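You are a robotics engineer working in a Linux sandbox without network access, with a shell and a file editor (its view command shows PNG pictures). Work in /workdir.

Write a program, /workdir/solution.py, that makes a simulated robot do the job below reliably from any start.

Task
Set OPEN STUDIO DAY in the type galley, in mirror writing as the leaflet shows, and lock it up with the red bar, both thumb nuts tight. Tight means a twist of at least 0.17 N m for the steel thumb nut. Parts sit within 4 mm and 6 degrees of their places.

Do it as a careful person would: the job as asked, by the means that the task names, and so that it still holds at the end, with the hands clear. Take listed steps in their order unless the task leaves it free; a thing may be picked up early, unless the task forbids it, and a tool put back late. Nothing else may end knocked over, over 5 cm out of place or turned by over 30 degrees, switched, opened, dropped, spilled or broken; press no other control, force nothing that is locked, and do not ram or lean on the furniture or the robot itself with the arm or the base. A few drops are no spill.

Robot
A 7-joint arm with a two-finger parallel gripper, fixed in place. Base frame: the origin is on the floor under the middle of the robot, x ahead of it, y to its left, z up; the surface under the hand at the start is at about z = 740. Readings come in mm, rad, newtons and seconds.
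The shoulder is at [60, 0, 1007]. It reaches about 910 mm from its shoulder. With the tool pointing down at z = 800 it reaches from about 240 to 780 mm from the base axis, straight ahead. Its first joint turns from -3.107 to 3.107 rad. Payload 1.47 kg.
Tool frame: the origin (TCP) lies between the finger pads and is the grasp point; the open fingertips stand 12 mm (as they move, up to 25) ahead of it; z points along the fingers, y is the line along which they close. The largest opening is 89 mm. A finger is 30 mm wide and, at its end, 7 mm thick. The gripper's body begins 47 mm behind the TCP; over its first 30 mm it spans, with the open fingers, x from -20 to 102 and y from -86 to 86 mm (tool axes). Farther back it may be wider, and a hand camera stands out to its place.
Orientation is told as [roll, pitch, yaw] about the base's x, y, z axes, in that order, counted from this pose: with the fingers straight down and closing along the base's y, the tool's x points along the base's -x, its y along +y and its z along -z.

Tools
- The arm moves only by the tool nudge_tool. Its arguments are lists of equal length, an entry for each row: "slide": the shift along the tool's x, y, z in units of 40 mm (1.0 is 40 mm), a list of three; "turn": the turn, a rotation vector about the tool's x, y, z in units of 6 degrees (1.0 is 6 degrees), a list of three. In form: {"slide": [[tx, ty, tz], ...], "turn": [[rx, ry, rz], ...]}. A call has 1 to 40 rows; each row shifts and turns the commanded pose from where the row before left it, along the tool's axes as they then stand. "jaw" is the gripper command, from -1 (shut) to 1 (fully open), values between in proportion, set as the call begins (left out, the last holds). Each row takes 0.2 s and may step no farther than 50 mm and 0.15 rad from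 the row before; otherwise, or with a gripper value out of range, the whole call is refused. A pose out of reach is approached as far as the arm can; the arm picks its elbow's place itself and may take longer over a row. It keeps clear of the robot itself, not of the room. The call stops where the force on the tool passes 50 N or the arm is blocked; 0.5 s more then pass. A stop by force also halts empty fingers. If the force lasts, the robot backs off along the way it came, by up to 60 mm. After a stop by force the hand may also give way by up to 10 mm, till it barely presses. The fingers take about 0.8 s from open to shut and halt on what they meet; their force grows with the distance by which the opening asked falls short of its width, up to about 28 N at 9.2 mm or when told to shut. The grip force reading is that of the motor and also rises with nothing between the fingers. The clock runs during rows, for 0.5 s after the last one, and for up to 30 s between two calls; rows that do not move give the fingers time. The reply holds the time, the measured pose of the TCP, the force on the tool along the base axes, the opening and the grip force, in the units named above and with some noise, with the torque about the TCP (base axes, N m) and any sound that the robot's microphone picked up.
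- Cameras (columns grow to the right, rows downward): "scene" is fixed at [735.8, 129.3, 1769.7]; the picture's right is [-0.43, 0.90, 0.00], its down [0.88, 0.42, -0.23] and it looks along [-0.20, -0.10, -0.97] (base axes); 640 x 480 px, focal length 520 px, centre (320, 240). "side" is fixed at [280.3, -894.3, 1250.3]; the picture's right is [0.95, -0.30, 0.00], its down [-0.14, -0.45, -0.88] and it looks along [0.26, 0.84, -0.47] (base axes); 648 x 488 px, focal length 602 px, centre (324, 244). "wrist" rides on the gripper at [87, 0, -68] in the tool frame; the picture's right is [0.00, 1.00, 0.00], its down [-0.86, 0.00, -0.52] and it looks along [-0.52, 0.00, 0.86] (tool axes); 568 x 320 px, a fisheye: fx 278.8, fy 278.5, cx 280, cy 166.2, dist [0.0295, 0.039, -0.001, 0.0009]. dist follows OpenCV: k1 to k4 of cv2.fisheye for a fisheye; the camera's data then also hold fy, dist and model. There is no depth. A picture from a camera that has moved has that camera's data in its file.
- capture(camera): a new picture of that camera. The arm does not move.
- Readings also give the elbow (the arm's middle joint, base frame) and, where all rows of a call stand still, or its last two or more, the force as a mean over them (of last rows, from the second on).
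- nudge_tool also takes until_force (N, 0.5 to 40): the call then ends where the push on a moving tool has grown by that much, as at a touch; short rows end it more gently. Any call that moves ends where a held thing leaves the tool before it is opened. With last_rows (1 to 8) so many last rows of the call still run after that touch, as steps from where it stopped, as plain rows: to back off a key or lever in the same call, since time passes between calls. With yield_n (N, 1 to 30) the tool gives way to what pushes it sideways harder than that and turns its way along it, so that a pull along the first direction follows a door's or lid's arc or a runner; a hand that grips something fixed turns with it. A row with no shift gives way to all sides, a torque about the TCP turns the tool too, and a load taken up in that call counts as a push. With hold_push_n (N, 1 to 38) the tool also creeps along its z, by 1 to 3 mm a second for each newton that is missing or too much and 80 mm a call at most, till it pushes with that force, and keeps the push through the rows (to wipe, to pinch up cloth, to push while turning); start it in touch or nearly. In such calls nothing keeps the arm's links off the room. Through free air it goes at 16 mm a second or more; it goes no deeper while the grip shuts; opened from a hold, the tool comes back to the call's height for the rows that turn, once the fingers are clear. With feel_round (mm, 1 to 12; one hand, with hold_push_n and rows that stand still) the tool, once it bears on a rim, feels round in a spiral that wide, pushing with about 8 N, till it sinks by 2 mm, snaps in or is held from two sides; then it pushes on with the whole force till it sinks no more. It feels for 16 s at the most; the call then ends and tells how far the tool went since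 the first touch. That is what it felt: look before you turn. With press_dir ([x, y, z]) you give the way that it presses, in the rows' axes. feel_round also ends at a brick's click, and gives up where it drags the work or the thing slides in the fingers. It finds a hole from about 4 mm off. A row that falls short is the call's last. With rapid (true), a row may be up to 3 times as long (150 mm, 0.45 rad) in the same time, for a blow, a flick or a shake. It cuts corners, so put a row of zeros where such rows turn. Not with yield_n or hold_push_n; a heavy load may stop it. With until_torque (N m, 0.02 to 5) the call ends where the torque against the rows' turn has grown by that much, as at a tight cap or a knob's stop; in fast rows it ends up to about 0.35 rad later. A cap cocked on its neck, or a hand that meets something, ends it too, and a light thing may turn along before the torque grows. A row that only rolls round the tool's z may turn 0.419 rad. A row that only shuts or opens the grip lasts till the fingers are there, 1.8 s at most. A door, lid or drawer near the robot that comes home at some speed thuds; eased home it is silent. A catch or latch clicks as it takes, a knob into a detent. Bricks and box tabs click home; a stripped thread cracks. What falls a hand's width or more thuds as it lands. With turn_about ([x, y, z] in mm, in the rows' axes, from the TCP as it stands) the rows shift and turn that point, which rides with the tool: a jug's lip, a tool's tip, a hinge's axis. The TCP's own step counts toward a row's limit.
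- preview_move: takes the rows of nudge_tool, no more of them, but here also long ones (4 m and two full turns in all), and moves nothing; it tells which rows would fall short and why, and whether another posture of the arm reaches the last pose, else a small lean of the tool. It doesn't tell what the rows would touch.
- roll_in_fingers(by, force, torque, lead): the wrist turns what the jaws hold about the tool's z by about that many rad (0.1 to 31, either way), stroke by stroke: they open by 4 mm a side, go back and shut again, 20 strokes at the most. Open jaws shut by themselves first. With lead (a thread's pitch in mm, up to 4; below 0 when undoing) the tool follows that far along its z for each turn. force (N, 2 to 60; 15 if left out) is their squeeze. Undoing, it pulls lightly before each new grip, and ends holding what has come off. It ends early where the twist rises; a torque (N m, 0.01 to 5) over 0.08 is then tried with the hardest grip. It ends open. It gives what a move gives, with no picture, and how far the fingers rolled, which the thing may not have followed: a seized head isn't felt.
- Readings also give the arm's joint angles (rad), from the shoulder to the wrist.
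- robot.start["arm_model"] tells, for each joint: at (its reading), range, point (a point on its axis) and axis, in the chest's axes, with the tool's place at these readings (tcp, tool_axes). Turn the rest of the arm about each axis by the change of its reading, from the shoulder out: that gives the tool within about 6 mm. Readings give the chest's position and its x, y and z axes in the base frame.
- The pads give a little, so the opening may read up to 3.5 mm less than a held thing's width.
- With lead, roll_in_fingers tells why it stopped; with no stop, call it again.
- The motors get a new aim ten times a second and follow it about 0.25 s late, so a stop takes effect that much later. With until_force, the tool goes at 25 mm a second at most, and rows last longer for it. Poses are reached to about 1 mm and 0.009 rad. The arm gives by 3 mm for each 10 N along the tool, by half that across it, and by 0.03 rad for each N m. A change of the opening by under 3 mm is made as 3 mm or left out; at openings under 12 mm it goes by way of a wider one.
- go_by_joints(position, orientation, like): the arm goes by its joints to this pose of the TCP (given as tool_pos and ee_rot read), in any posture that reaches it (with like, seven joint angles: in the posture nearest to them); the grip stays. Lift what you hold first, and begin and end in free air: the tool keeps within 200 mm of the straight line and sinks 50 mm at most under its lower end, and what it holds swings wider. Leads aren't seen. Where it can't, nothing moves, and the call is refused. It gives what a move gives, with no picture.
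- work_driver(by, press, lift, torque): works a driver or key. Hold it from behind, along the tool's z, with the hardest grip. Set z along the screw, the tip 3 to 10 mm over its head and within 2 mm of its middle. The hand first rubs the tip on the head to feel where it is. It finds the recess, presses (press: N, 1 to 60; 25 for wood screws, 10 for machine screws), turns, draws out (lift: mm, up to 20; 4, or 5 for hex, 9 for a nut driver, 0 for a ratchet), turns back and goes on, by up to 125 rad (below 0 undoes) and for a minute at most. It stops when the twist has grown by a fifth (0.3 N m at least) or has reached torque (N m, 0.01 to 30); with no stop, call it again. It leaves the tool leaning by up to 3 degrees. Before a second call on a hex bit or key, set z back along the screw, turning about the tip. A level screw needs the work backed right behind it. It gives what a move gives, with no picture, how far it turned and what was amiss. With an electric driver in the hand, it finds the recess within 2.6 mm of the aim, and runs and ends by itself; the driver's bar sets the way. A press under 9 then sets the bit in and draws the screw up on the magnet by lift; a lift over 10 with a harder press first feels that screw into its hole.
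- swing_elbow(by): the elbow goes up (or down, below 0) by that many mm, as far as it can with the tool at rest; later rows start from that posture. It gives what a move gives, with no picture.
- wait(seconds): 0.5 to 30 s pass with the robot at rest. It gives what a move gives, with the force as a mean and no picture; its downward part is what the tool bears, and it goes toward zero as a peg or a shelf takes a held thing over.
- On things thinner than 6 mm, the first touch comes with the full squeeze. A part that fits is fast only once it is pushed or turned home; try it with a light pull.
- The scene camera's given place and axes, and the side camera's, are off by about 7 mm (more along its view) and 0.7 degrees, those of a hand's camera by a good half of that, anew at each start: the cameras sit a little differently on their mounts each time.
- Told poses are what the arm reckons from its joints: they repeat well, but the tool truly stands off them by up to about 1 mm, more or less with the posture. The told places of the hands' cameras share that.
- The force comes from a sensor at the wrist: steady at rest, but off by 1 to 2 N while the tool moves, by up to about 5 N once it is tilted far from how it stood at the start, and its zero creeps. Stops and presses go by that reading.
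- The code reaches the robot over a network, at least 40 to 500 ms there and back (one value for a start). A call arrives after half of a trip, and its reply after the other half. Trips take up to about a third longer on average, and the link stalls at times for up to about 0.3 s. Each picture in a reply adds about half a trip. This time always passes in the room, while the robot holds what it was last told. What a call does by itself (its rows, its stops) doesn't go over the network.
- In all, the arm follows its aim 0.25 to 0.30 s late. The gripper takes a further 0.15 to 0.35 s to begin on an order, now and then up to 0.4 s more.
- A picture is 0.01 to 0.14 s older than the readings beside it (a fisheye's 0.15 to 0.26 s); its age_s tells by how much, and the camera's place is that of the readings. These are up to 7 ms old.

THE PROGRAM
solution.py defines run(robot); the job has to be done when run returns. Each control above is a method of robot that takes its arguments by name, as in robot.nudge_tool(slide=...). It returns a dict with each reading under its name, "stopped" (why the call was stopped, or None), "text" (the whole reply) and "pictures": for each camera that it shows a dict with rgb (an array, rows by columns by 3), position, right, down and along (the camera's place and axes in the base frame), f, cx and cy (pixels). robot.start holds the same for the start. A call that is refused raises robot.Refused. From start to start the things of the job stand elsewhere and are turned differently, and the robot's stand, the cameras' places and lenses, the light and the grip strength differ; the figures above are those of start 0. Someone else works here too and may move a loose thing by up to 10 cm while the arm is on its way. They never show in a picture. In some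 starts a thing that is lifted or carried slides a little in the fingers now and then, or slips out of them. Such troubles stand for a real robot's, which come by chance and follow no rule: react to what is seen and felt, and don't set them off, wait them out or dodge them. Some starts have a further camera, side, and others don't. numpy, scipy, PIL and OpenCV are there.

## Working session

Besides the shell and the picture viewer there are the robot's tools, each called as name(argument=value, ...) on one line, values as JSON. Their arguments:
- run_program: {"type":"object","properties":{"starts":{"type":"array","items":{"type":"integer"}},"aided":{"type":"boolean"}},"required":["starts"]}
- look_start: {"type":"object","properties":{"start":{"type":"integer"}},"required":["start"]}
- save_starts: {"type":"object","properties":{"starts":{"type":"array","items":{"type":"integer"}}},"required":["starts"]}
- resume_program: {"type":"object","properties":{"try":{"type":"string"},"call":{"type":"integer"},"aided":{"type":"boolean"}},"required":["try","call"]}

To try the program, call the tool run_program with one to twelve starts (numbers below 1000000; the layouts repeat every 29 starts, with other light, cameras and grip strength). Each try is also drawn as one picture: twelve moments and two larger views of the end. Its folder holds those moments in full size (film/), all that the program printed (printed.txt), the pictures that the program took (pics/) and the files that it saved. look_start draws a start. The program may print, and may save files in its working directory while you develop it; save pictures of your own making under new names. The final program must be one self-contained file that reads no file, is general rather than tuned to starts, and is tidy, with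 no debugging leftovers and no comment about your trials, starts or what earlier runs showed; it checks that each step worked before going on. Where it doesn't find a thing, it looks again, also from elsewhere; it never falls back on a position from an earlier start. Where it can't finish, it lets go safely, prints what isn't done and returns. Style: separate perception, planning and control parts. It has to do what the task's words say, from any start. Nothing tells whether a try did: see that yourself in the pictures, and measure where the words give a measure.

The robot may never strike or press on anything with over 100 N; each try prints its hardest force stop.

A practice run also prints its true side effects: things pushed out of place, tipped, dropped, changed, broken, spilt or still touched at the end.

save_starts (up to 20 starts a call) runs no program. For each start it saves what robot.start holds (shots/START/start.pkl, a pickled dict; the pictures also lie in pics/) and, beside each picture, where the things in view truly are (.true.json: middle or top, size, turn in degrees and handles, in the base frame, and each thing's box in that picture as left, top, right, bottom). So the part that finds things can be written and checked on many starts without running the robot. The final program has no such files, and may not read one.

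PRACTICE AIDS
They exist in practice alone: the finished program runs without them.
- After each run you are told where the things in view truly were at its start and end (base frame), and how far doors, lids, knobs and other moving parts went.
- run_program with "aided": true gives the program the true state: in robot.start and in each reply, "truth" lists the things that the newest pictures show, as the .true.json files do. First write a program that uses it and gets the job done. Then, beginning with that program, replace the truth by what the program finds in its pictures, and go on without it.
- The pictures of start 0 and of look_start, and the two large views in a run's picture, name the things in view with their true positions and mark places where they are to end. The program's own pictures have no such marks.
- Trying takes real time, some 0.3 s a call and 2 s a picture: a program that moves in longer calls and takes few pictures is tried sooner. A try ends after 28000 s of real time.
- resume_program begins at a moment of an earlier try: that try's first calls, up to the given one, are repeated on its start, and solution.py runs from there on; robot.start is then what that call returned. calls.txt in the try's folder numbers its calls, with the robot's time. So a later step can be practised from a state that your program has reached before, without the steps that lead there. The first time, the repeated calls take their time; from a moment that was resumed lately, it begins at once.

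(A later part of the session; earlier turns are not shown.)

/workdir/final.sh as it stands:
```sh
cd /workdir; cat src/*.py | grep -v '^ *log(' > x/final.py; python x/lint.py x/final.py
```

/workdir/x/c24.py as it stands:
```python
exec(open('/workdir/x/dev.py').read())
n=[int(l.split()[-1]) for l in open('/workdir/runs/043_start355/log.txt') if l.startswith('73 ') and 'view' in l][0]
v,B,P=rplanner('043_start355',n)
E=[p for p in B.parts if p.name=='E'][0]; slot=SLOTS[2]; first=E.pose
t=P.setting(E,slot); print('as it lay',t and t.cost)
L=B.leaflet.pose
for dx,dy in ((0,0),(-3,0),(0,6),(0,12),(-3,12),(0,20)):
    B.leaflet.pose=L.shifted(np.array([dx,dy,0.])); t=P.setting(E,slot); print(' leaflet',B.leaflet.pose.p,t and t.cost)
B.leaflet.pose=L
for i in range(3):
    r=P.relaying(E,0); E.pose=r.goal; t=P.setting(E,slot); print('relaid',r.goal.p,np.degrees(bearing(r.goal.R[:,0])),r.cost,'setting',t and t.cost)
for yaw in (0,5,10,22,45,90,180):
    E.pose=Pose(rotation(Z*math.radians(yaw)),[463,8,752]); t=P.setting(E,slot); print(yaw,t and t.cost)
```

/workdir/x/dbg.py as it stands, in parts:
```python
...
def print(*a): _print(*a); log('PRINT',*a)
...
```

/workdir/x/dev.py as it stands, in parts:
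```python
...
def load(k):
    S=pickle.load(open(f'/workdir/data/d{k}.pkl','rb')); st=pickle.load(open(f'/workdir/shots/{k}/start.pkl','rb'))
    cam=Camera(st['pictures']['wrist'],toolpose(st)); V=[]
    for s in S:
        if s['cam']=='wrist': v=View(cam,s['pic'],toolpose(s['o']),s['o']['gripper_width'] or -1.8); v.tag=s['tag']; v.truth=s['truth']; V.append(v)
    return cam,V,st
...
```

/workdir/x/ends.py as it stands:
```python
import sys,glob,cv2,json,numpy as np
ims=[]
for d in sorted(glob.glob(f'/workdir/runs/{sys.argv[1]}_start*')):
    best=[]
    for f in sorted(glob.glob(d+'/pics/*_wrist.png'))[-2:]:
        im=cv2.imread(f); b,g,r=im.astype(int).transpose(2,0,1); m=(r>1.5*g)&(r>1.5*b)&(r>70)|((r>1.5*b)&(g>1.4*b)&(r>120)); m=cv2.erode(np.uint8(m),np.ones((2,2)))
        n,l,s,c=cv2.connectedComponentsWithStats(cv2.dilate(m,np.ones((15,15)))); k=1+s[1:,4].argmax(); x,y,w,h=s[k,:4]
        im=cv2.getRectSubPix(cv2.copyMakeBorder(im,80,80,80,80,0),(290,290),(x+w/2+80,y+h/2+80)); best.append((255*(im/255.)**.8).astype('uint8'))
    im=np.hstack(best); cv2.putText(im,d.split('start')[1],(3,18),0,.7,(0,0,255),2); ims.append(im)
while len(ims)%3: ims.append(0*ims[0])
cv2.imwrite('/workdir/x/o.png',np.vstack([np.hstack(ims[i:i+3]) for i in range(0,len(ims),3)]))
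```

```bash
cd /workdir && python x/c24.py | tail -10 | head -3; python x/c25.py 0 > x/c25_0.txt 2>&1 & python x/c25.py 1 > x/c25_1.txt 2>&1; wait; cat x/c25_0.txt x/c25_1.txt | grep -av '\[\]' | cut -c1-200; bash final.sh; cp x/final.py x/final_v5.py; cp x/final.py solution.py; diff x/final_v4.py x/final.py
```

```text
relaid [462.31   8.53 751.88] 0.0 0.9090382658574163 setting None
relaid [462.31   8.53 751.88] 45.0 0.5684269898178884 setting 1.4643596139910755
relaid [462.31   8.53 751.88] 0.0 0.5684255357099207 setting None
11 20 ['15Y:2'] 11s
15 skipped
unused local edges spacing
write-only attributes set()
2723 lines; over 120: 0 over 130: 0
1650c1650
<         self.failed_takings = []
---
>         self.failed_takings, self.dead_ends = [], []
1864c1864
<         """The best way to lay a part down with one of some grips of the same axes, or None."""
---
>         """The best way to lay a part down with one of some like grips, unlike any pose that led nowhere; or None."""
1870c1870
<             if wrongness(shape, up) > worst:
---
>             if not spots or wrongness(shape, up) > worst:
1874,1875c1874,1877
<             level = [np.ptp(self.bench.ground(goal(margin[0].shape.corners))) == 0
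<                      and self._on_table(goal(shape.corners)) for goal in goals]
---
>             fitting = [np.ptp(self.bench.ground(goal(margin[0].shape.corners))) == 0
>                        and self._on_table(goal(shape.corners))
>                        and not any(goal.is_near(pose, 40, 0.7) for pose in [part.pose, *self.dead_ends])
>                        for goal in goals]
1877c1879
<             costs = (cost + 0.1 * ranks + self.kinematics.strain(ahead) + np.where(level, 0, np.inf)
---
>             costs = (cost + 0.1 * ranks + self.kinematics.strain(ahead) + np.where(fitting, 0, np.inf)
2661a2664
>         self.planner.dead_ends.clear()
2680a2684
>         planner.dead_ends.append(plan.part.pose)
```

run_program(starts=[338,340,341,342,344,345,346,347,348,349,363,384], aided=false)

```text
start 338: the program ran to its end; ended at 1532 s after 734 calls; force stops 0; side effects: none; picture: runs/044_start338/film.png
truly, at the start (base frame, mm): type galley middle [517.0, -45.0, 753.0], turned -88.0 degrees; wood letter o sort middle [571.0, 114.0, 761.0], turned -153.0 degrees; wood letter p sort middle [597.0, 258.0, 761.0], turned 167.0 degrees; wood letter e sort middle [547.0, 197.0, 761.0], turned -127.0 degrees; wood letter n sort middle [504.0, 129.0, 761.0], turned -160.0 degrees; narrow spacing quad middle [355.0, -115.0, 748.0], turned 97.0 degrees; wood reglet middle [361.0, 88.0, 746.0], turned 3.0 degrees; wood letter s sort middle [462.0, 326.0, 761.0], turned 106.0 degrees; wood letter t sort middle [637.0, 148.0, 761.0], turned -54.0 degrees; wood letter u sort middle [500.0, 394.0, 756.0], turned 90.0 degrees; wood letter d sort middle [638.0, 352.0, 761.0], turned -23.0 degrees; wood letter i sort middle [756.0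, -342.0, 752.0], turned -128.0 degrees; wood letter o sort middle [552.0, -215.0, 761.0], turned -39.0 degrees; wood reglet middle [451.0, -286.0, 757.0], turned -89.0 degrees; wood letter d sort middle [600.0, -291.0, 761.0], turned -86.0 degrees; wood letter a sort middle [343.0, 364.0, 761.0], turned 14.0 degrees
truly, at the end (base frame, mm): type galley middle [517.0, -45.0, 753.0], turned -88.0 degrees; wood letter o sort middle [581.0, -108.0, 758.0], turned -88.0 degrees; wood letter p sort middle [580.0, -78.0, 758.0], turned -88.0 degrees; wood letter e sort middle [579.0, -53.0, 758.0], turned -88.0 degrees; wood letter n sort middle [579.0, -24.0, 758.0], turned -88.0 degrees; narrow spacing quad middle [577.0, 13.0, 754.0], turned 92.0 degrees; wood reglet middle [553.0, -44.0, 754.0], turned 92.0 degrees; wood letter s sort middle [528.0, -111.0, 758.0], turned 92.0 degrees; wood letter t sort middle [527.0, -84.0, 758.0], turned -88.0 degrees; wood letter u sort middle [527.0, -57.0, 758.0], turned -88.0 degrees; wood letter d sort middle [526.0, -28.0, 758.0], turned -88.0 degrees; wood letter i sort middle [525.0, -6.0, 758.0], turned 92.0 degrees; wood letter o sort middle [525.0, 17.0, 758.0], turned -88.0 degrees; wood reglet middle [500.0, -45.0, 754.0], turned -88.0 degrees; wood letter d sort middle [476.0, -112.0, 758.0], turned -88.0 degrees; wood letter a sort middle [475.0, -80.0, 758.0], turned -88.0 degrees
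Setback: the reglet slipped out.
Setback: the wide quad slipped out.
The forme is set and locked up.

start 340: the program ran to its end; ended at 1473 s after 685 calls; force stops 0; side effects: none; picture: runs/044_start340/film.png
truly, at the start (base frame, mm): type galley middle [557.0, -7.0, 753.0], turned 87.0 degrees; wood letter o sort middle [495.0, 438.0, 761.0], turned 100.0 degrees; wood letter p sort middle [705.0, 340.0, 761.0], turned -92.0 degrees; wood letter e sort middle [576.0, 243.0, 761.0], turned -42.0 degrees; wood letter n sort middle [518.0, 222.0, 761.0], turned -168.0 degrees; narrow spacing quad middle [618.0, -182.0, 757.0], turned -87.0 degrees; wood reglet middle [422.0, 199.0, 754.0], turned 115.0 degrees; wood letter s sort middle [629.0, 407.0, 761.0], turned -95.0 degrees; wood letter t sort middle [575.0, 180.0, 761.0], turned 119.0 degrees; wood letter u sort middle [716.0, 203.0, 761.0], turned -162.0 degrees; wood letter d sort middle [705.0, 408.0, 761.0], turned -85.0 degrees; wood letter i sort middle [704.0, -372.0, 761.0], turned -145.0 degrees; wood letter o sort middle [712.0, -146.0, 761.0], turned 62.0 degrees; wood reglet middle [545.0, -235.0, 757.0], turned -90.0 degrees; wood letter d sort middle [764.0, -263.0, 755.0], turned -1.0 degrees; wood letter a sort middle [568.0, 423.0, 761.0], turned 77.0 degrees
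truly, at the end (base frame, mm): type galley middle [555.0, -7.0, 753.0], turned 87.0 degrees; wood letter o sort middle [496.0, 60.0, 758.0], turned 87.0 degrees; wood letter p sort middle [495.0, 31.0, 758.0], turned 87.0 degrees; wood letter e sort middle [493.0, 5.0, 758.0], turned 87.0 degrees; wood letter n sort middle [492.0, -23.0, 758.0], turned 87.0 degrees; narrow spacing quad middle [490.0, -61.0, 754.0], turned -93.0 degrees; wood reglet middle [519.0, -6.0, 754.0], turned 87.0 degrees; wood letter s sort middle [549.0, 60.0, 758.0], turned -93.0 degrees; wood letter t sort middle [548.0, 33.0, 758.0], turned 87.0 degrees; wood letter u sort middle [546.0, 6.0, 758.0], turned 87.0 degrees; wood letter d sort middle [545.0, -24.0, 758.0], turned 87.0 degrees; wood letter i sort middle [544.0, -46.0, 758.0], turned 87.0 degrees; wood letter o sort middle [542.0, -69.0, 758.0], turned 87.0 degrees; wood reglet middle [572.0, -8.0, 754.0], turned -93.0 degrees; wood letter d sort middle [602.0, 56.0, 758.0], turned 87.0 degrees; wood letter a sort middle [600.0, 24.0, 758.0], turned 87.0 degrees
The forme is set and locked up.

start 341: the program ran to its end; ended at 1740 s after 740 calls; force stops 0; side effects: none; picture: runs/044_start341/film.png
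truly, at the start (base frame, mm): type galley middle [564.0, 10.0, 753.0], turned -90.0 degrees; wood letter o sort middle [375.0, 185.0, 761.0], turned -2.0 degrees; wood letter p sort middle [583.0, 397.0, 761.0], turned 175.0 degrees; wood letter e sort middle [488.0, 254.0, 761.0], turned -88.0 degrees; wood letter n sort middle [645.0, 177.0, 761.0], turned -103.0 degrees; narrow spacing quad middle [527.0, -141.0, 757.0], turned 140.0 degrees; wood reglet middle [514.0, 181.0, 757.0], turned 29.0 degrees; wood letter s sort middle [341.0, 304.0, 754.0], turned 180.0 degrees; wood letter t sort middle [640.0, 257.0, 761.0], turned -92.0 degrees; wood letter u sort middle [504.0, 444.0, 757.0], turned 103.0 degrees; wood letter d sort middle [503.0, 380.0, 761.0], turned -12.0 degrees; wood letter i sort middle [662.0, -292.0, 761.0], turned -160.0 degrees; wood letter o sort middle [682.0, -179.0, 761.0], turned -54.0 degrees; wood reglet middle [449.0, -227.0, 757.0], turned -107.0 degrees; wood letter d sort middle [794.0, -210.0, 752.0], turned 69.0 degrees; wood letter a sort middle [583.0, 303.0, 761.0], turned 160.0 degrees
truly, at the end (base frame, mm): type galley middle [564.0, 10.0, 753.0], turned -90.0 degrees; wood letter o sort middle [627.0, -54.0, 758.0], turned -90.0 degrees; wood letter p sort middle [627.0, -24.0, 758.0], turned -90.0 degrees; wood letter e sort middle [627.0, 1.0, 758.0], turned -90.0 degrees; wood letter n sort middle [627.0, 30.0, 758.0], turned -90.0 degrees; narrow spacing quad middle [627.0, 68.0, 754.0], turned 90.0 degrees; wood reglet middle [600.0, 11.0, 754.0], turned 90.0 degrees; wood letter s sort middle [574.0, -56.0, 758.0], turned -90.0 degrees; wood letter t sort middle [574.0, -29.0, 758.0], turned -90.0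 degrees; wood letter u sort middle [574.0, -2.0, 758.0], turned -90.0 degrees; wood letter d sort middle [574.0, 28.0, 758.0], turned -90.0 degrees; wood letter i sort middle [574.0, 50.0, 758.0], turned -90.0 degrees; wood letter o sort middle [574.0, 73.0, 758.0], turned -90.0 degrees; wood reglet middle [548.0, 10.0, 754.0], turned -90.0 degrees; wood letter d sort middle [521.0, -55.0, 758.0], turned -90.0 degrees; wood letter a sort middle [521.0, -23.0, 758.0], turned -90.0 degrees
Setback: the S slipped out.
Setback: the U slipped out.
Setback: the U is not where it was.
Setback: the U is not where it was.
Setback: the fingers did not close on the D as they should.
Setback: the nut slipped out.
The forme is set and locked up.

start 342: the program ran to its end; ended at 1772 s after 760 calls; force stops 0; side effects: none; picture: runs/044_start342/film.png
truly, at the start (base frame, mm): type galley middle [615.0, -40.0, 753.0], turned -90.0 degrees; wood letter o sort middle [696.0, 401.0, 756.0], turned -93.0 degrees; wood letter p sort middle [711.0, 237.0, 761.0], turned 120.0 degrees; wood letter e sort middle [412.0, 176.0, 757.0], turned -129.0 degrees; wood letter n sort middle [542.0, 166.0, 761.0], turned -130.0 degrees; narrow spacing quad middle [456.0, -97.0, 748.0], turned 73.0 degrees; wood reglet middle [465.0, 215.0, 757.0], turned -90.0 degrees; wood letter s sort middle [607.0, 374.0, 761.0], turned -49.0 degrees; wood letter t sort middle [691.0, 140.0, 761.0], turned 32.0 degrees; wood letter u sort middle [610.0, 125.0, 761.0], turned -118.0 degrees; wood letter d sort middle [694.0, 346.0, 761.0], turned -86.0 degrees; wood letter i sort middle [733.0, -390.0, 757.0], turned -130.0 degrees; wood letter o sort middle [694.0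, -308.0, 761.0], turned -71.0 degrees; wood reglet middle [530.0, -289.0, 757.0], turned -90.0 degrees; wood letter d sort middle [749.0, -182.0, 752.0], turned -156.0 degrees; wood letter a sort middle [647.0, 284.0, 761.0], turned 67.0 degrees
truly, at the end (base frame, mm): type galley middle [615.0, -40.0, 753.0], turned -90.0 degrees; wood letter o sort middle [624.0, 23.0, 758.0], turned -90.0 degrees; wood letter p sort middle [677.0, -76.0, 758.0], turned -90.0 degrees; wood letter e sort middle [677.0, -51.0, 758.0], turned -90.0 degrees; wood letter n sort middle [677.0, -22.0, 758.0], turned -90.0 degrees; narrow spacing quad middle [677.0, 16.0, 754.0], turned 90.0 degrees; wood reglet middle [651.0, -40.0, 754.0], turned -90.0 degrees; wood letter s sort middle [624.0, -106.0, 758.0], turned -90.0 degrees; wood letter t sort middle [624.0, -79.0, 758.0], turned -90.0 degrees; wood letter u sort middle [624.0, -52.0, 758.0], turned -90.0 degrees; wood letter d sort middle [624.0, -22.0, 758.0], turned -90.0 degrees; wood letter i sort middle [624.0, 0.0, 758.0], turned -90.0 degrees; wood letter o sort middle [572.0, -104.0, 758.0], turned -90.0 degrees; wood reglet middle [598.0, -39.0, 754.0], turned -90.0 degrees; wood letter d sort middle [677.0, -105.0, 758.0], turned 90.0 degrees; wood letter a sort middle [572.0, -71.0, 758.0], turned -90.0 degrees
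Setback: the E slipped out.
Setback: the D slipped out.
The forme is set and locked up.

start 344: the program ran to its end; ended at 1404 s after 580 calls; force stops 0; side effects: none; picture: runs/044_start344/film.png
truly, at the start (base frame, mm): type galley middle [517.0, -40.0, 753.0], turned -88.0 degrees; wood letter o sort middle [632.0, 119.0, 761.0], turned 91.0 degrees; wood letter p sort middle [537.0, 355.0, 761.0], turned 139.0 degrees; wood letter e sort middle [448.0, 197.0, 761.0], turned 124.0 degrees; wood letter n sort middle [517.0, 208.0, 761.0], turned 53.0 degrees; narrow spacing quad middle [367.0, -165.0, 753.0], turned 175.0 degrees; wood reglet middle [388.0, 209.0, 757.0], turned -87.0 degrees; wood letter s sort middle [439.0, 369.0, 761.0], turned -12.0 degrees; wood letter t sort middle [539.0, 118.0, 761.0], turned 155.0 degrees; wood letter u sort middle [337.0, 180.0, 756.0], turned 8.0 degrees; wood letter d sort middle [609.0, 353.0, 761.0], turned -83.0 degrees; wood letter i sort middle [614.0, -405.0, 761.0], turned -62.0 degrees; wood letter o sort middle [620.0, -313.0, 761.0], turned -78.0 degrees; wood reglet middle [445.0, -285.0, 757.0], turned -90.0 degrees; wood letter d sort middle [684.0, -265.0, 752.0], turned 4.0 degrees; wood letter a sort middle [537.0, 280.0, 761.0], turned -90.0 degrees
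truly, at the end (base frame, mm): type galley middle [518.0, -40.0, 753.0], turned -88.0 degrees; wood letter o sort middle [582.0, -102.0, 758.0], turned 92.0 degrees; wood letter p sort middle [581.0, -72.0, 758.0], turned -88.0 degrees; wood letter e sort middle [580.0, -47.0, 758.0], turned -88.0 degrees; wood letter n sort middle [579.0, -18.0, 758.0], turned 92.0 degrees; narrow spacing quad middle [578.0, 20.0, 754.0], turned 92.0 degrees; wood reglet middle [554.0, -38.0, 754.0], turned -88.0 degrees; wood letter s sort middle [529.0, -105.0, 758.0], turned -88.0 degrees; wood letter t sort middle [528.0, -78.0, 758.0], turned -88.0 degrees; wood letter u sort middle [528.0, -51.0, 758.0], turned -88.0 degrees; wood letter d sort middle [527.0, -22.0, 758.0], turned -88.0 degrees; wood letter i sort middle [526.0, 0.0, 758.0], turned -88.0 degrees; wood letter o sort middle [525.0, 23.0, 758.0], turned -88.0 degrees; wood reglet middle [501.0, -39.0, 754.0], turned -88.0 degrees; wood letter d sort middle [477.0, -106.0, 758.0], turned -88.0 degrees; wood letter a sort middle [476.0, -74.0, 758.0], turned -88.0 degrees
The forme is set and locked up.

start 345: the program ran to its end; ended at 1405 s after 627 calls; force stops 0; side effects: none; picture: runs/044_start345/film.png
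truly, at the start (base frame, mm): type galley middle [514.0, 10.0, 753.0], turned -90.0 degrees; wood letter o sort middle [524.0, 200.0, 761.0], turned -86.0 degrees; wood letter p sort middle [626.0, 353.0, 761.0], turned 2.0 degrees; wood letter e sort middle [300.0, 152.0, 752.0], turned 33.0 degrees; wood letter n sort middle [598.0, 181.0, 761.0], turned -60.0 degrees; narrow spacing quad middle [524.0, -167.0, 757.0], turned 84.0 degrees; wood reglet middle [380.0, 174.0, 757.0], turned 98.0 degrees; wood letter s sort middle [445.0, 318.0, 761.0], turned 97.0 degrees; wood letter t sort middle [610.0, 242.0, 761.0], turned -97.0 degrees; wood letter u sort middle [450.0, 183.0, 761.0], turned -99.0 degrees; wood letter d sort middle [584.0, 409.0, 761.0], turned -82.0 degrees; wood letter i sort middle [690.0, -360.0, 752.0], turned -24.0 degrees; wood letter o sort middle [607.0, -122.0, 757.0], turned -91.0 degrees; wood reglet middle [445.0, -235.0, 757.0], turned -90.0 degrees; wood letter d sort middle [588.0, -206.0, 761.0], turned -162.0 degrees; wood letter a sort middle [451.0, 378.0, 761.0], turned -74.0 degrees
truly, at the end (base frame, mm): type galley middle [514.0, 10.0, 753.0], turned -90.0 degrees; wood letter o sort middle [577.0, -54.0, 758.0], turned -90.0 degrees; wood letter p sort middle [577.0, -24.0, 758.0], turned -90.0 degrees; wood letter e sort middle [577.0, 1.0, 758.0], turned -90.0 degrees; wood letter n sort middle [577.0, 30.0, 758.0], turned -90.0 degrees; narrow spacing quad middle [577.0, 68.0, 754.0], turned 90.0 degrees; wood reglet middle [551.0, 11.0, 754.0], turned 90.0 degrees; wood letter s sort middle [524.0, -56.0, 758.0], turned 90.0 degrees; wood letter t sort middle [524.0, -29.0, 758.0], turned -90.0 degrees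; wood letter u sort middle [524.0, -2.0, 758.0], turned -90.0 degrees; wood letter d sort middle [524.0, 28.0, 758.0], turned -90.0 degrees; wood letter i sort middle [524.0, 50.0, 758.0], turned -90.0 degrees; wood letter o sort middle [524.0, 73.0, 758.0], turned -90.0 degrees; wood reglet middle [498.0, 10.0, 754.0], turned -90.0 degrees; wood letter d sort middle [472.0, -55.0, 758.0], turned -90.0 degrees; wood letter a sort middle [472.0, -23.0, 758.0], turned -90.0 degrees
The forme is set and locked up.

start 346: the program ran to its end; ended at 1277 s after 603 calls; force stops 0; side effects: none; picture: runs/044_start346/film.png
truly, at the start (base frame, mm): type galley middle [518.0, 62.0, 753.0], turned -90.0 degrees; wood letter o sort middle [553.0, 277.0, 761.0], turned 49.0 degrees; wood letter p sort middle [567.0, 358.0, 761.0], turned -2.0 degrees; wood letter e sort middle [413.0, 320.0, 761.0], turned -4.0 degrees; wood letter n sort middle [471.0, 234.0, 761.0], turned -61.0 degrees; narrow spacing quad middle [381.0, 62.0, 748.0], turned -162.0 degrees; wood reglet middle [333.0, 198.0, 756.0], turned -96.0 degrees; wood letter s sort middle [541.0, 462.0, 761.0], turned -7.0 degrees; wood letter t sort middle [466.0, 317.0, 761.0], turned -47.0 degrees; wood letter u sort middle [314.0, 372.0, 758.0], turned -130.0 degrees; wood letter d sort middle [336.0, 433.0, 761.0], turned 101.0 degrees; wood letter i sort middle [688.0, -257.0, 752.0], turned -4.0 degrees; wood letter o sort middle [646.0, -224.0, 758.0], turned -108.0 degrees; wood reglet middle [445.0, -185.0, 757.0], turned -90.0 degrees; wood letter d sort middle [660.0, -152.0, 752.0], turned 5.0 degrees; wood letter a sort middle [604.0, 446.0, 761.0], turned 0.0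 degrees
truly, at the end (base frame, mm): type galley middle [518.0, 63.0, 753.0], turned -90.0 degrees; wood letter o sort middle [580.0, -2.0, 758.0], turned 90.0 degrees; wood letter p sort middle [580.0, 28.0, 758.0], turned -90.0 degrees; wood letter e sort middle [580.0, 53.0, 758.0], turned -90.0 degrees; wood letter n sort middle [580.0, 82.0, 758.0], turned -90.0 degrees; narrow spacing quad middle [581.0, 121.0, 754.0], turned -90.0 degrees; wood reglet middle [554.0, 63.0, 754.0], turned -90.0 degrees; wood letter s sort middle [527.0, -3.0, 758.0], turned -90.0 degrees; wood letter t sort middle [527.0, 24.0, 758.0], turned -90.0 degrees; wood letter u sort middle [527.0, 51.0, 758.0], turned -90.0 degrees; wood letter d sort middle [528.0, 80.0, 758.0], turned -90.0 degrees; wood letter i sort middle [528.0, 102.0, 758.0], turned 90.0 degrees; wood letter o sort middle [528.0, 125.0, 758.0], turned 90.0 degrees; wood reglet middle [501.0, 64.0, 754.0], turned -90.0 degrees; wood letter d sort middle [474.0, -2.0, 758.0], turned -90.0 degrees; wood letter a sort middle [474.0, 30.0, 758.0], turned -90.0 degrees
Setback: the T slipped out.
Setback: found no free way.
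Setback: found no free way.
Setback: the arm stopped short: stopped in row 1: the held thing left the tool; the commanded pose is now the measured one.
Setback: the reglet slipped out.
The forme is set and locked up.

start 347: the program ran to its end; ended at 1619 s after 708 calls; force stops 0; side effects: none; picture: runs/044_start347/film.png
truly, at the start (base frame, mm): type galley middle [521.0, -90.0, 753.0], turned -87.0 degrees; wood letter o sort middle [511.0, 128.0, 761.0], turned 69.0 degrees; wood letter p sort middle [626.0, 319.0, 761.0], turned 22.0 degrees; wood letter e sort middle [589.0, 67.0, 761.0], turned -4.0 degrees; wood letter n sort middle [393.0, 334.0, 761.0], turned 99.0 degrees; narrow spacing quad middle [373.0, -176.0, 748.0], turned 131.0 degrees; wood reglet middle [335.0, 149.0, 757.0], turned -124.0 degrees; wood letter s sort middle [311.0, 324.0, 756.0], turned -179.0 degrees; wood letter t sort middle [457.0, 66.0, 761.0], turned 148.0 degrees; wood letter u sort middle [575.0, 157.0, 761.0], turned -75.0 degrees; wood letter d sort middle [550.0, 294.0, 761.0], turned 107.0 degrees; wood letter i sort middle [594.0, -411.0, 761.0], turned -87.0 degrees; wood letter o sort middle [645.0, -279.0, 758.0], turned -73.0 degrees; wood reglet middle [445.0, -335.0, 757.0], turned -90.0 degrees; wood letter d sort middle [633.0, -342.0, 761.0], turned -87.0 degrees; wood letter a sort middle [518.0, 228.0, 761.0], turned -94.0 degrees
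truly, at the end (base frame, mm): type galley middle [521.0, -90.0, 753.0], turned -87.0 degrees; wood letter o sort middle [586.0, -151.0, 758.0], turned 93.0 degrees; wood letter p sort middle [585.0, -121.0, 758.0], turned -87.0 degrees; wood letter e sort middle [583.0, -96.0, 758.0], turned -87.0 degrees; wood letter n sort middle [582.0, -68.0, 758.0], turned 93.0 degrees; narrow spacing quad middle [580.0, -30.0, 754.0], turned 93.0 degrees; wood reglet middle [557.0, -88.0, 754.0], turned -87.0 degrees; wood letter s sort middle [534.0, -155.0, 758.0], turned 93.0 degrees; wood letter t sort middle [532.0, -129.0, 758.0], turned -87.0 degrees; wood letter u sort middle [531.0, -102.0, 758.0], turned -87.0 degrees; wood letter d sort middle [529.0, -72.0, 758.0], turned -87.0 degrees; wood letter i sort middle [528.0, -50.0, 758.0], turned -87.0 degrees; wood letter o sort middle [527.0, -27.0, 758.0], turned -87.0 degrees; wood reglet middle [504.0, -91.0, 754.0], turned -87.0 degrees; wood letter d sort middle [481.0, -157.0, 758.0], turned -87.0 degrees; wood letter a sort middle [479.0, -125.0, 758.0], turned -87.0 degrees
Setback: the nut slipped out.
Setback: the nut slipped out.
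The forme is set and locked up.

start 348: the program ran to its end; ended at 1414 s after 640 calls; force stops 0; side effects: none; picture: runs/044_start348/film.png
truly, at the start (base frame, mm): type galley middle [624.0, -93.0, 753.0], turned -87.0 degrees; wood letter o sort middle [532.0, 168.0, 761.0], turned -152.0 degrees; wood letter p sort middle [720.0, 186.0, 761.0], turned 125.0 degrees; wood letter e sort middle [662.0, 75.0, 761.0], turned -60.0 degrees; wood letter n sort middle [570.0, 106.0, 761.0], turned -66.0 degrees; narrow spacing quad middle [463.0, -169.0, 748.0], turned -86.0 degrees; wood reglet middle [451.0, 163.0, 757.0], turned -90.0 degrees; wood letter s sort middle [537.0, 296.0, 761.0], turned 113.0 degrees; wood letter t sort middle [475.0, 36.0, 756.0], turned 108.0 degrees; wood letter u sort middle [604.0, 159.0, 761.0], turned -92.0 degrees; wood letter d sort middle [680.0, 295.0, 761.0], turned -86.0 degrees; wood letter i sort middle [712.0, -425.0, 761.0], turned -6.0 degrees; wood letter o sort middle [731.0, -261.0, 761.0], turned -61.0 degrees; wood reglet middle [545.0, -335.0, 757.0], turned -90.0 degrees; wood letter d sort middle [703.0, -363.0, 761.0], turned -88.0 degrees; wood letter a sort middle [604.0, 227.0, 761.0], turned -93.0 degrees
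truly, at the end (base frame, mm): type galley middle [624.0, -93.0, 753.0], turned -87.0 degrees; wood letter o sort middle [690.0, -154.0, 758.0], turned 93.0 degrees; wood letter p sort middle [688.0, -125.0, 758.0], turned -87.0 degrees; wood letter e sort middle [687.0, -99.0, 758.0], turned -87.0 degrees; wood letter n sort middle [686.0, -71.0, 758.0], turned -87.0 degrees; narrow spacing quad middle [684.0, -33.0, 754.0], turned -87.0 degrees; wood reglet middle [660.0, -92.0, 754.0], turned -87.0 degrees; wood letter s sort middle [637.0, -159.0, 758.0], turned 93.0 degrees; wood letter t sort middle [636.0, -132.0, 758.0], turned -87.0 degrees; wood letter u sort middle [634.0, -105.0, 758.0], turned -87.0 degrees; wood letter d sort middle [633.0, -75.0, 758.0], turned -87.0 degrees; wood letter i sort middle [632.0, -53.0, 758.0], turned 93.0 degrees; wood letter o sort middle [631.0, -30.0, 758.0], turned 93.0 degrees; wood reglet middle [607.0, -95.0, 754.0], turned -87.0 degrees; wood letter d sort middle [584.0, -160.0, 758.0], turned -87.0 degrees; wood letter a sort middle [583.0, -128.0, 758.0], turned -87.0 degrees
Setback: the N is not where it was.
The forme is set and locked up.

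start 349: the program ran to its end; ended at 1346 s after 636 calls; force stops 0; side effects: none; picture: runs/044_start349/film.png
truly, at the start (base frame, mm): type galley middle [484.0, -160.0, 753.0], turned 2.0 degrees; wood letter o sort middle [558.0, 57.0, 761.0], turned -89.0 degrees; wood letter p sort middle [479.0, 256.0, 761.0], turned -1.0 degrees; wood letter e sort middle [505.0, 45.0, 761.0], turned 18.0 degrees; wood letter n sort middle [682.0, 115.0, 759.0], turned -117.0 degrees; narrow spacing quad middle [569.0, -334.0, 757.0], turned -86.0 degrees; wood reglet middle [386.0, 114.0, 757.0], turned -51.0 degrees; wood letter s sort middle [553.0, 261.0, 761.0], turned -93.0 degrees; wood letter t sort middle [571.0, 134.0, 761.0], turned -147.0 degrees; wood letter u sort middle [416.0, 6.0, 757.0], turned -93.0 degrees; wood letter d sort middle [638.0, 275.0, 761.0], turned 89.0 degrees; wood letter i sort middle [658.0, -514.0, 761.0], turned 75.0 degrees; wood letter o sort middle [696.0, -311.0, 758.0], turned 126.0 degrees; wood reglet middle [479.0, -367.0, 757.0], turned 87.0 degrees; wood letter d sort middle [621.0, -405.0, 761.0], turned 180.0 degrees; wood letter a sort middle [537.0, 208.0, 761.0], turned 87.0 degrees
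truly, at the end (base frame, mm): type galley middle [483.0, -160.0, 753.0], turned 1.0 degrees; wood letter o sort middle [546.0, -96.0, 758.0], turned 1.0 degrees; wood letter p sort middle [517.0, -96.0, 758.0], turned 1.0 degrees; wood letter e sort middle [491.0, -97.0, 758.0], turned 1.0 degrees; wood letter n sort middle [463.0, -98.0, 758.0], turned -179.0 degrees; narrow spacing quad middle [425.0, -99.0, 754.0], turned 1.0 degrees; wood reglet middle [484.0, -124.0, 754.0], turned -179.0 degrees; wood letter s sort middle [549.0, -148.0, 758.0], turned -179.0 degrees; wood letter t sort middle [523.0, -149.0, 758.0], turned 1.0 degrees; wood letter u sort middle [495.0, -150.0, 758.0], turned 1.0 degrees; wood letter d sort middle [466.0, -150.0, 758.0], turned 1.0 degrees; wood letter i sort middle [444.0, -151.0, 758.0], turned 1.0 degrees; wood letter o sort middle [421.0, -151.0, 758.0], turned 1.0 degrees; wood reglet middle [484.0, -176.0, 754.0], turned -179.0 degrees; wood letter d sort middle [550.0, -201.0, 758.0], turned 1.0 degrees; wood letter a sort middle [518.0, -202.0, 758.0], turned 1.0 degrees
The forme is set and locked up.

start 363: the program ran to its end; ended at 1529 s after 621 calls; force stops 0; side effects: none; picture: runs/044_start363/film.png
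truly, at the start (base frame, mm): type galley middle [591.0, 13.0, 753.0], turned -90.0 degrees; wood letter o sort middle [553.0, 204.0, 761.0], turned 145.0 degrees; wood letter p sort middle [635.0, 290.0, 761.0], turned -19.0 degrees; wood letter e sort middle [542.0, 260.0, 761.0], turned -90.0 degrees; wood letter n sort middle [423.0, 146.0, 758.0], turned -11.0 degrees; narrow spacing quad middle [618.0, -182.0, 757.0], turned -87.0 degrees; wood reglet middle [465.0, 265.0, 757.0], turned -90.0 degrees; wood letter s sort middle [495.0, 422.0, 761.0], turned 97.0 degrees; wood letter t sort middle [620.0, 211.0, 761.0], turned 140.0 degrees; wood letter u sort middle [687.0, 182.0, 761.0], turned -179.0 degrees; wood letter d sort middle [563.0, 379.0, 761.0], turned 91.0 degrees; wood letter i sort middle [749.0, -369.0, 757.0], turned 59.0 degrees; wood letter o sort middle [712.0, -140.0, 761.0], turned -115.0 degrees; wood reglet middle [569.0, -240.0, 757.0], turned -87.0 degrees; wood letter d sort middle [721.0, -258.0, 761.0], turned 73.0 degrees; wood letter a sort middle [663.0, 379.0, 761.0], turned 101.0 degrees
truly, at the end (base frame, mm): type galley middle [591.0, 12.0, 753.0], turned -90.0 degrees; wood letter o sort middle [653.0, -52.0, 758.0], turned -90.0 degrees; wood letter p sort middle [653.0, -23.0, 758.0], turned -90.0 degrees; wood letter e sort middle [653.0, 3.0, 758.0], turned -90.0 degrees; wood letter n sort middle [654.0, 32.0, 758.0], turned 90.0 degrees; narrow spacing quad middle [654.0, 69.0, 754.0], turned -90.0 degrees; wood reglet middle [627.0, 13.0, 754.0], turned -90.0 degrees; wood letter s sort middle [600.0, -54.0, 758.0], turned 90.0 degrees; wood letter t sort middle [601.0, -27.0, 758.0], turned -90.0 degrees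; wood letter u sort middle [601.0, 0.0, 758.0], turned -90.0 degrees; wood letter d sort middle [601.0, 30.0, 758.0], turned -90.0 degrees; wood letter i sort middle [601.0, 52.0, 758.0], turned -90.0 degrees; wood letter o sort middle [601.0, 75.0, 758.0], turned -90.0 degrees; wood reglet middle [574.0, 14.0, 754.0], turned -90.0 degrees; wood letter d sort middle [548.0, -52.0, 758.0], turned -90.0 degrees; wood letter a sort middle [548.0, -20.0, 758.0], turned -90.0 degrees
Setback: the U is not where it was.
The forme is set and locked up.

start 384: the program ran to its end; ended at 1585 s after 766 calls; force stops 0; side effects: none; picture: runs/044_start384/film.png
truly, at the start (base frame, mm): type galley middle [651.0, -62.0, 753.0], turned 176.0 degrees; wood letter o sort middle [718.0, 217.0, 761.0], turned 6.0 degrees; wood letter p sort middle [419.0, 362.0, 759.0], turned 60.0 degrees; wood letter e sort middle [667.0, 383.0, 761.0], turned 96.0 degrees; wood letter n sort middle [529.0, 156.0, 761.0], turned -106.0 degrees; narrow spacing quad middle [618.0, -232.0, 757.0], turned -87.0 degrees; wood reglet middle [468.0, 158.0, 757.0], turned -80.0 degrees; wood letter s sort middle [555.0, 284.0, 761.0], turned 76.0 degrees; wood letter t sort middle [674.0, 155.0, 761.0], turned 141.0 degrees; wood letter u sort middle [597.0, 164.0, 761.0], turned 94.0 degrees; wood letter d sort middle [481.0, 271.0, 761.0], turned 105.0 degrees; wood letter i sort middle [725.0, -419.0, 761.0], turned 19.0 degrees; wood letter o sort middle [733.0, -221.0, 761.0], turned -25.0 degrees; wood reglet middle [517.0, -269.0, 757.0], turned 90.0 degrees; wood letter d sort middle [694.0, -293.0, 761.0], turned -87.0 degrees; wood letter a sort middle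 [618.0, 278.0, 761.0], turned -94.0 degrees
truly, at the end (base frame, mm): type galley middle [650.0, -63.0, 753.0], turned 176.0 degrees; wood letter o sort middle [582.0, -121.0, 758.0], turned -4.0 degrees; wood letter p sort middle [611.0, -123.0, 758.0], turned 176.0 degrees; wood letter e sort middle [637.0, -124.0, 758.0], turned 176.0 degrees; wood letter n sort middle [665.0, -126.0, 758.0], turned 176.0 degrees; narrow spacing quad middle [703.0, -129.0, 754.0], turned -4.0 degrees; wood reglet middle [648.0, -99.0, 754.0], turned 176.0 degrees; wood letter s sort middle [584.0, -68.0, 758.0], turned 176.0 degrees; wood letter t sort middle [610.0, -70.0, 758.0], turned 176.0 degrees; wood letter u sort middle [638.0, -72.0, 758.0], turned 176.0 degrees; wood letter d sort middle [667.0, -74.0, 758.0], turned 176.0 degrees; wood letter i sort middle [689.0, -75.0, 758.0], turned -4.0 degrees; wood letter o sort middle [712.0, -77.0, 758.0], turned -4.0 degrees; wood reglet middle [652.0, -46.0, 754.0], turned 176.0 degrees; wood letter d sort middle [588.0, -15.0, 758.0], turned 176.0 degrees; wood letter a sort middle [620.0, -18.0, 758.0], turned 176.0 degrees
Setback: the O is not where it was.
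The forme is set and locked up.
```

```bash
cd /workdir && cmp solution.py x/final_v5.py && python x/ends.py 044 && python - <<'E'
import cv2
im=cv2.imread('x/o.png'); cv2.imwrite('x/o.png',cv2.resize(im,None,fx=0.85,fy=0.85,interpolation=cv2.INTER_AREA))
E
```

```text
(no output)
```

View /workdir/x/o.png

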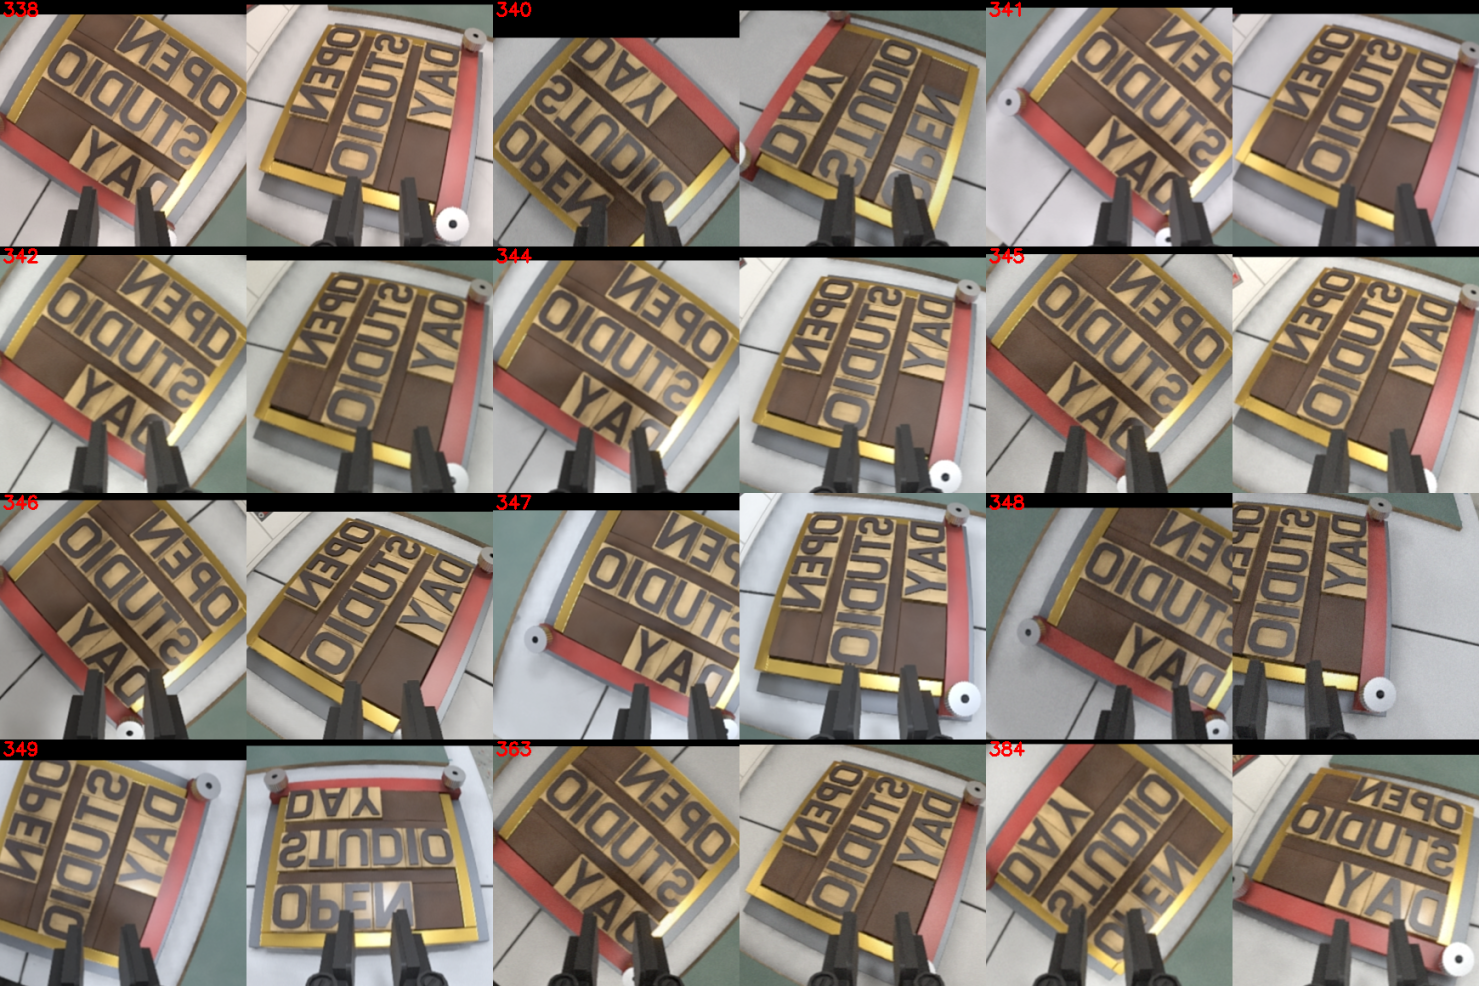

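```bash
cd /workdir && sed -n 70,112p src/36_bench.py; grep -n -A22 "def inspect\|def check_set_parts\|def check_forme" src/52_scout.py; python - <<'E'
import json,glob,numpy as np
for f in sorted(glob.glob('runs/044_start342/pics/*wrist.json'))[11:24]:
    w=json.load(open(f)); p=np.array(w['position']); a=np.array(w['along']); t=(p[2]-750)/-a[2]
    print(f[-14:-11],p.round(),(p+a*t).round()[:2])
E
```

```text
    """One way to explain a spot in the pictures."""
    body: Body
    score: float
    edges: float
    sound: bool


@dataclass(eq=False)
class Part(Body):
    views: list
    readings: dict = field(default_factory=dict)
    flat: bool = False
    slot: Slot = None
    home: bool = False
    inspected: bool = False

    @property
    def doubtful(self):
        """Whether the part should be seen from nearer before it is taken."""
        if self.inspected:
            return False
        own = self.readings[self.name]
        rival = max((reading.score for reading in self.readings.values() if reading is not own), default=0)
        upright = self.flat and wrongness(self.shape, upper_face(self.pose.R)) == 0
        return not upright or own.edges < 0.6 or rival > 0.9 * own.score


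class Bench:
    """What is known of the table and the things on it."""

    def __init__(self):
        self.forget()

    def forget(self):
        self.table = NOMINAL_TABLE
        self.frame = self.galley = self.leaflet = None
        self.mats, self.parts = [], []

    @property
    def things(self):
        return [body for body in (*self.parts, self.galley, self.leaflet) if body]

    @property
148:    def inspect(self, part):
149-        """Reads a part again from near by."""
150-        bench, views = self.bench, self.look_at(part.pose.p, 165, 3)
151-        bench.read_again(part, views)
152-        if part.name in bench.missing:
153-            self._update(views, part.pose.p, 120)
154-        if part.name in bench.missing:
155-            self.search(part.pose.p)
156-        for other in bench.parts:
157-            other.inspected |= length(other.pose.p - part.pose.p) < 10
158-
159:    def check_forme(self, count=1):
160-        """Looks at the galley from above and brings it and what is set in it up to date."""
161-        bench = self.bench
162-        views = self.look_at(bench.galley.pose.p, 225, count, pitch=0.4)
163-        if not bench.track_galley(views):
164-            self.find_galley()
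165-            views = self.look_at(bench.galley.pose.p, 225, count, pitch=0.4)
166-        self.check_set_parts(views, bench.set_parts)
167-
168:    def check_set_parts(self, views, parts):
169-        """Checks set parts against some views; if one seems gone, looks again from elsewhere."""
170-        bench = self.bench
171-        bench.review(views, parts)
172-        for part in [part for part in parts if part not in bench.parts]:
173-            bench.parts.append(part)
174-            bench.review(self.look_at(part.pose.p, 190, 2), [part])
175-            if part not in bench.parts:
176-                self.search(part.pose.p)
177-                break
178-        else:
179-            bench.match_slots()
180-
181-
031 [ 683. -447.  995.] [ 638. -431.]
034 [713. 353. 926.] [666. 328.]
037 [588. 333. 889.] [745. 345.]
040 [749. 372. 916.] [662. 324.]
043 [ 768. -193.  917.] [ 719. -179.]
046 [ 664. -119.  881.] [ 778. -212.]
049 [ 808. -202.  907.] [ 717. -178.]
052 [631. 125. 926.] [579. 113.]
058 [546. 131. 921.] [633.  94.]
061 [671. 133. 916.] [572. 112.]
065 [ 666. -222.  882.] [ 738. -187.]
074 [663. -11. 875.] [663. -86.]
083 [662.  -4. 885.] [ 663. -102.]
```

```bash
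cd /workdir && sed -n 1,147p src/52_scout.py; grep -n -A14 "^class View" src/30_views.py; python - <<'E'
import cv2,numpy as np
ims=[cv2.imread(f'/workdir/runs/044_start342/pics/{n}_wrist.png')[:, 120:440] for n in ('034','040','043','049')]
cv2.imwrite('/workdir/x/o.png',np.hstack(ims))
E
```

```text
# =============================================================================
# Control: looking
# =============================================================================

LOOKING_OPENING, HIGH_ABOVE = 20.0, 1100.0

# Sweeps over the bench: the camera's distance, and rows of (depth, pitch, places along the bench).
SURVEY = 255, [(-90, 0.2, (-400, -200, 0, 200, 400)), (110, 0.35, (400, 200, 0, -200, -400))]
NEAR_SURVEY = 215, [(-150, 0.4, range(-480, 481, 160)), (0, 0.4, range(480, -481, -160)),
                    (150, 0.4, range(-480, 481, 160)), (270, 0.5, (480, 320, -320, -480))]

# Places on the bare table beyond the mats, as (depth, distance along the bench), to which a part may roll.
OUTSKIRTS = [(depth, side * along) for side in (1, -1) for depth, along in ((-70, 660), (130, 600), (290, 400))]


class Scout:
    """Takes pictures and keeps the model of the bench true to them."""

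    def __init__(self, robot, arm, bench):
        self.robot, self.arm, self.bench = robot, arm, bench
        self.camera = Camera(robot.start["pictures"]["wrist"], arm.pose)
        self.told_mount = self.camera.mount
        self.planner = Planner(bench, arm.kinematics, self.camera)

    def look(self):
        picture = self.robot.capture(camera="wrist")["pictures"]["wrist"]
        return View(self.camera, picture, self.arm.pose, self.arm.opening)

    def fly(self, goal, opening):
        """Takes the empty hand to a pose, and sets its opening once it is up."""
        arm = self.arm
        rise = self.planner.flying_height() - lowest(moving_hand(arm.opening), arm.aim)
        if rise > 1.5 and not arm.follow(arm.path(arm.aim.shifted(Z * rise), 20)) and arm.reply["stopped"]:
            raise Setback("the hand is caught on something")
        if arm.cramped:
            arm.move(arm.aim.shifted(unit((self.bench.frame.p - arm.aim.p) * (X + Y)) * 50 + Z * 10))
        if abs(arm.opening - opening) > 1.5:
            arm.set_opening(opening)
        if not arm.twisted:
            self._pass(goal)
        if arm.twisted:
            log("untwist", arm.joints)
            place = self.bench.frame([-110, 0, 210])
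            with contextlib.suppress(Setback):
                self._pass(Pose(tool_axes(yaw_and_lean(arm.aim.R)[0]), place))
            untwisted = Pose(tool_axes(yaw_and_lean(goal.R)[0]), place)
            if length(arm.pose.p - place) > 150 or not arm.go_by_joints(untwisted):
                self._go_high(Pose(tool_axes(math.pi), np.r_[place[:2], HIGH_ABOVE]))
            self._pass(goal)

    def _pass(self, goal):
        for pose in self.planner.route(self.arm.aim, goal, moving_hand(self.arm.opening)):
            self.arm.move(pose, rest=pose is goal)

    def look_at(self, place, distance, count=1, **preference):
        views = []
        for pose in self.planner.viewpoints(place, distance, count, **preference):
            self.fly(pose, LOOKING_OPENING)
            views.append(self.look())
        return views

    def sweep(self, distance, rows):
        frame = self.bench.frame
        facing = bearing(frame.R[:, 0]) + math.pi
        return [view for depth, pitch, places in rows for along in places
                for view in self.look_at(frame([depth, along, 0]), distance, yaw=facing + along / 1250, pitch=pitch)]

    def find_bench(self):
        """Finds the mats and the leaflet, and gives the view from above that shows them."""
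        bench, picture = self.bench, self.robot.start["pictures"]["scene"]
        fixed = Camera(picture, Pose())
        for aside in (0.9, -0.9, 0):
            scene = [View(fixed, picture)]
            if bench.find_mats(scene, (450, 0), 620):
                bench.find_leaflet(scene)
                facing = bearing(bench.frame.R[:, 0]) + math.pi
                for pose in self.planner.viewpoints(bench.frame.p, 490, yaw=facing, pitch=0.27):
                    self._go_high(pose)
                    overview = self.look()
                    if bench.find_mats([overview], bench.frame.p, 400):
                        return overview
            self._go_high(Pose(tool_axes(aside + math.pi), heading(aside) * 330 + Z * HIGH_ABOVE))
            picture = self.robot.capture(camera="scene")["pictures"]["scene"]
        raise Setback("the mats are not to be seen")

    def _go_high(self, goal):
        """Rises, drawing in to stay within reach, and goes by the joints to a pose high over the bench."""
        arm = self.arm
        rise, outward = max(0, HIGH_ABOVE - arm.aim.p[2]), (arm.aim.p - arm.kinematics.shoulder) * (X + Y)
        arm.move(arm.aim.shifted(Z * rise - unit(outward) * np.clip(length(outward) - 450, 0, rise / 2)))
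        arm.go_by_joints(goal)
        arm.move(goal, rest=1)

    def survey(self, sweep):
        """Finds everything afresh, and calibrates the hand's camera on the way."""
        bench, self.camera.mount = self.bench, self.told_mount
        bench.forget()
        views = [self.find_bench(), *self.sweep(*sweep)]
        self.camera.mount = self.camera.mount.shifted(finger_shift(self.camera, views[1:]))
        calibrate(self.camera, bench.mats, views, (12, 8, 5, 3), SLIDING)
        if not bench.find_galley(views, bench.frame.p, 170):
            self.find_galley()
        bench.calibrate(self.camera, views, (4, 3, 2))
        bench.fit_leaflet(views)
        bench.find_parts(views, bench.frame.p, 620)
        bench.calibrate(self.camera, views, (3, 2, 2, 1.5))
        bench.find_parts(views, bench.frame.p, 620)
        support, _ = edge_support(bench.galley, best_views(views, bench.galley.pose.p, 4, 100), bench.parts)
        log("survey support", support, bench.table, finger_shift(self.camera, views[1:]))
        if support < 0.4 or abs(bench.table - NOMINAL_TABLE) > 6 or length(finger_shift(self.camera, views[1:])) > 3:
            raise Setback("the pictures of the bench do not agree")

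    def find_galley(self):
        bench = self.bench
        place = bench.galley.pose.p if bench.galley else bench.frame.p
        for distance, reach in ((300, 130), (400, 260)):
            if bench.find_galley(self.look_at(place, distance, 3), place, reach):
                return
        raise Setback("the galley is not to be seen")

    def search(self, place):
        """Looks for missing parts: round a place, then over the bench, beyond the mats, and from nearer."""
        bench = self.bench
        place = np.r_[place[:2], bench.table + 15]
        self._update(self.look_at(place, 230, 3), place, 190)
        if bench.missing:
            self._update(self.look_at(place, 300, 4), place, 260)
        if bench.missing:
            self._update(self.sweep(*SURVEY), bench.frame.p, 620)
        for spot in sorted((bench.frame([*spot, 15]) for spot in OUTSKIRTS), key=lambda spot: length(spot - place)):
            if bench.missing:
                self._update(self.look_at(spot, 280, 3), spot, 220)
        if bench.missing:
            self._update(self.sweep(*NEAR_SURVEY), bench.frame.p, 620)

    def _update(self, views, place, half):
        bench = self.bench
        if length(bench.galley.pose.p - place) < half + 80 and bench.track_galley(views) is False:
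            self.find_galley()
        near = [part for part in bench.parts if length(part.pose.p - place) < half]
        bench.find_parts(views, place, half)
        if bench.missing:
            bench.find_perched_parts(views, place, 0.7 * half)
        bench.review(views, [part for part in near if part in bench.parts])
        bench.find_parts(views, place, half)
        bench.match_slots()

83:class View:
84-    """One picture, with the pose of the tool and the opening of the hand when it was taken."""
85-
86-    def __init__(self, camera, picture, tool=None, opening=None):
87-        self.camera, self.tool, self.opening = camera, tool or Pose(), opening
88-        self.colour = picture["rgb"].astype(np.float32) * camera.balance
89-        self._evidence = {}
90-
91-    @property
92-    def pose(self):
93-        return self.tool @ self.camera.mount
94-
95-    def project(self, points):
96-        return self.camera.project(self.pose.local(points))
97-
```

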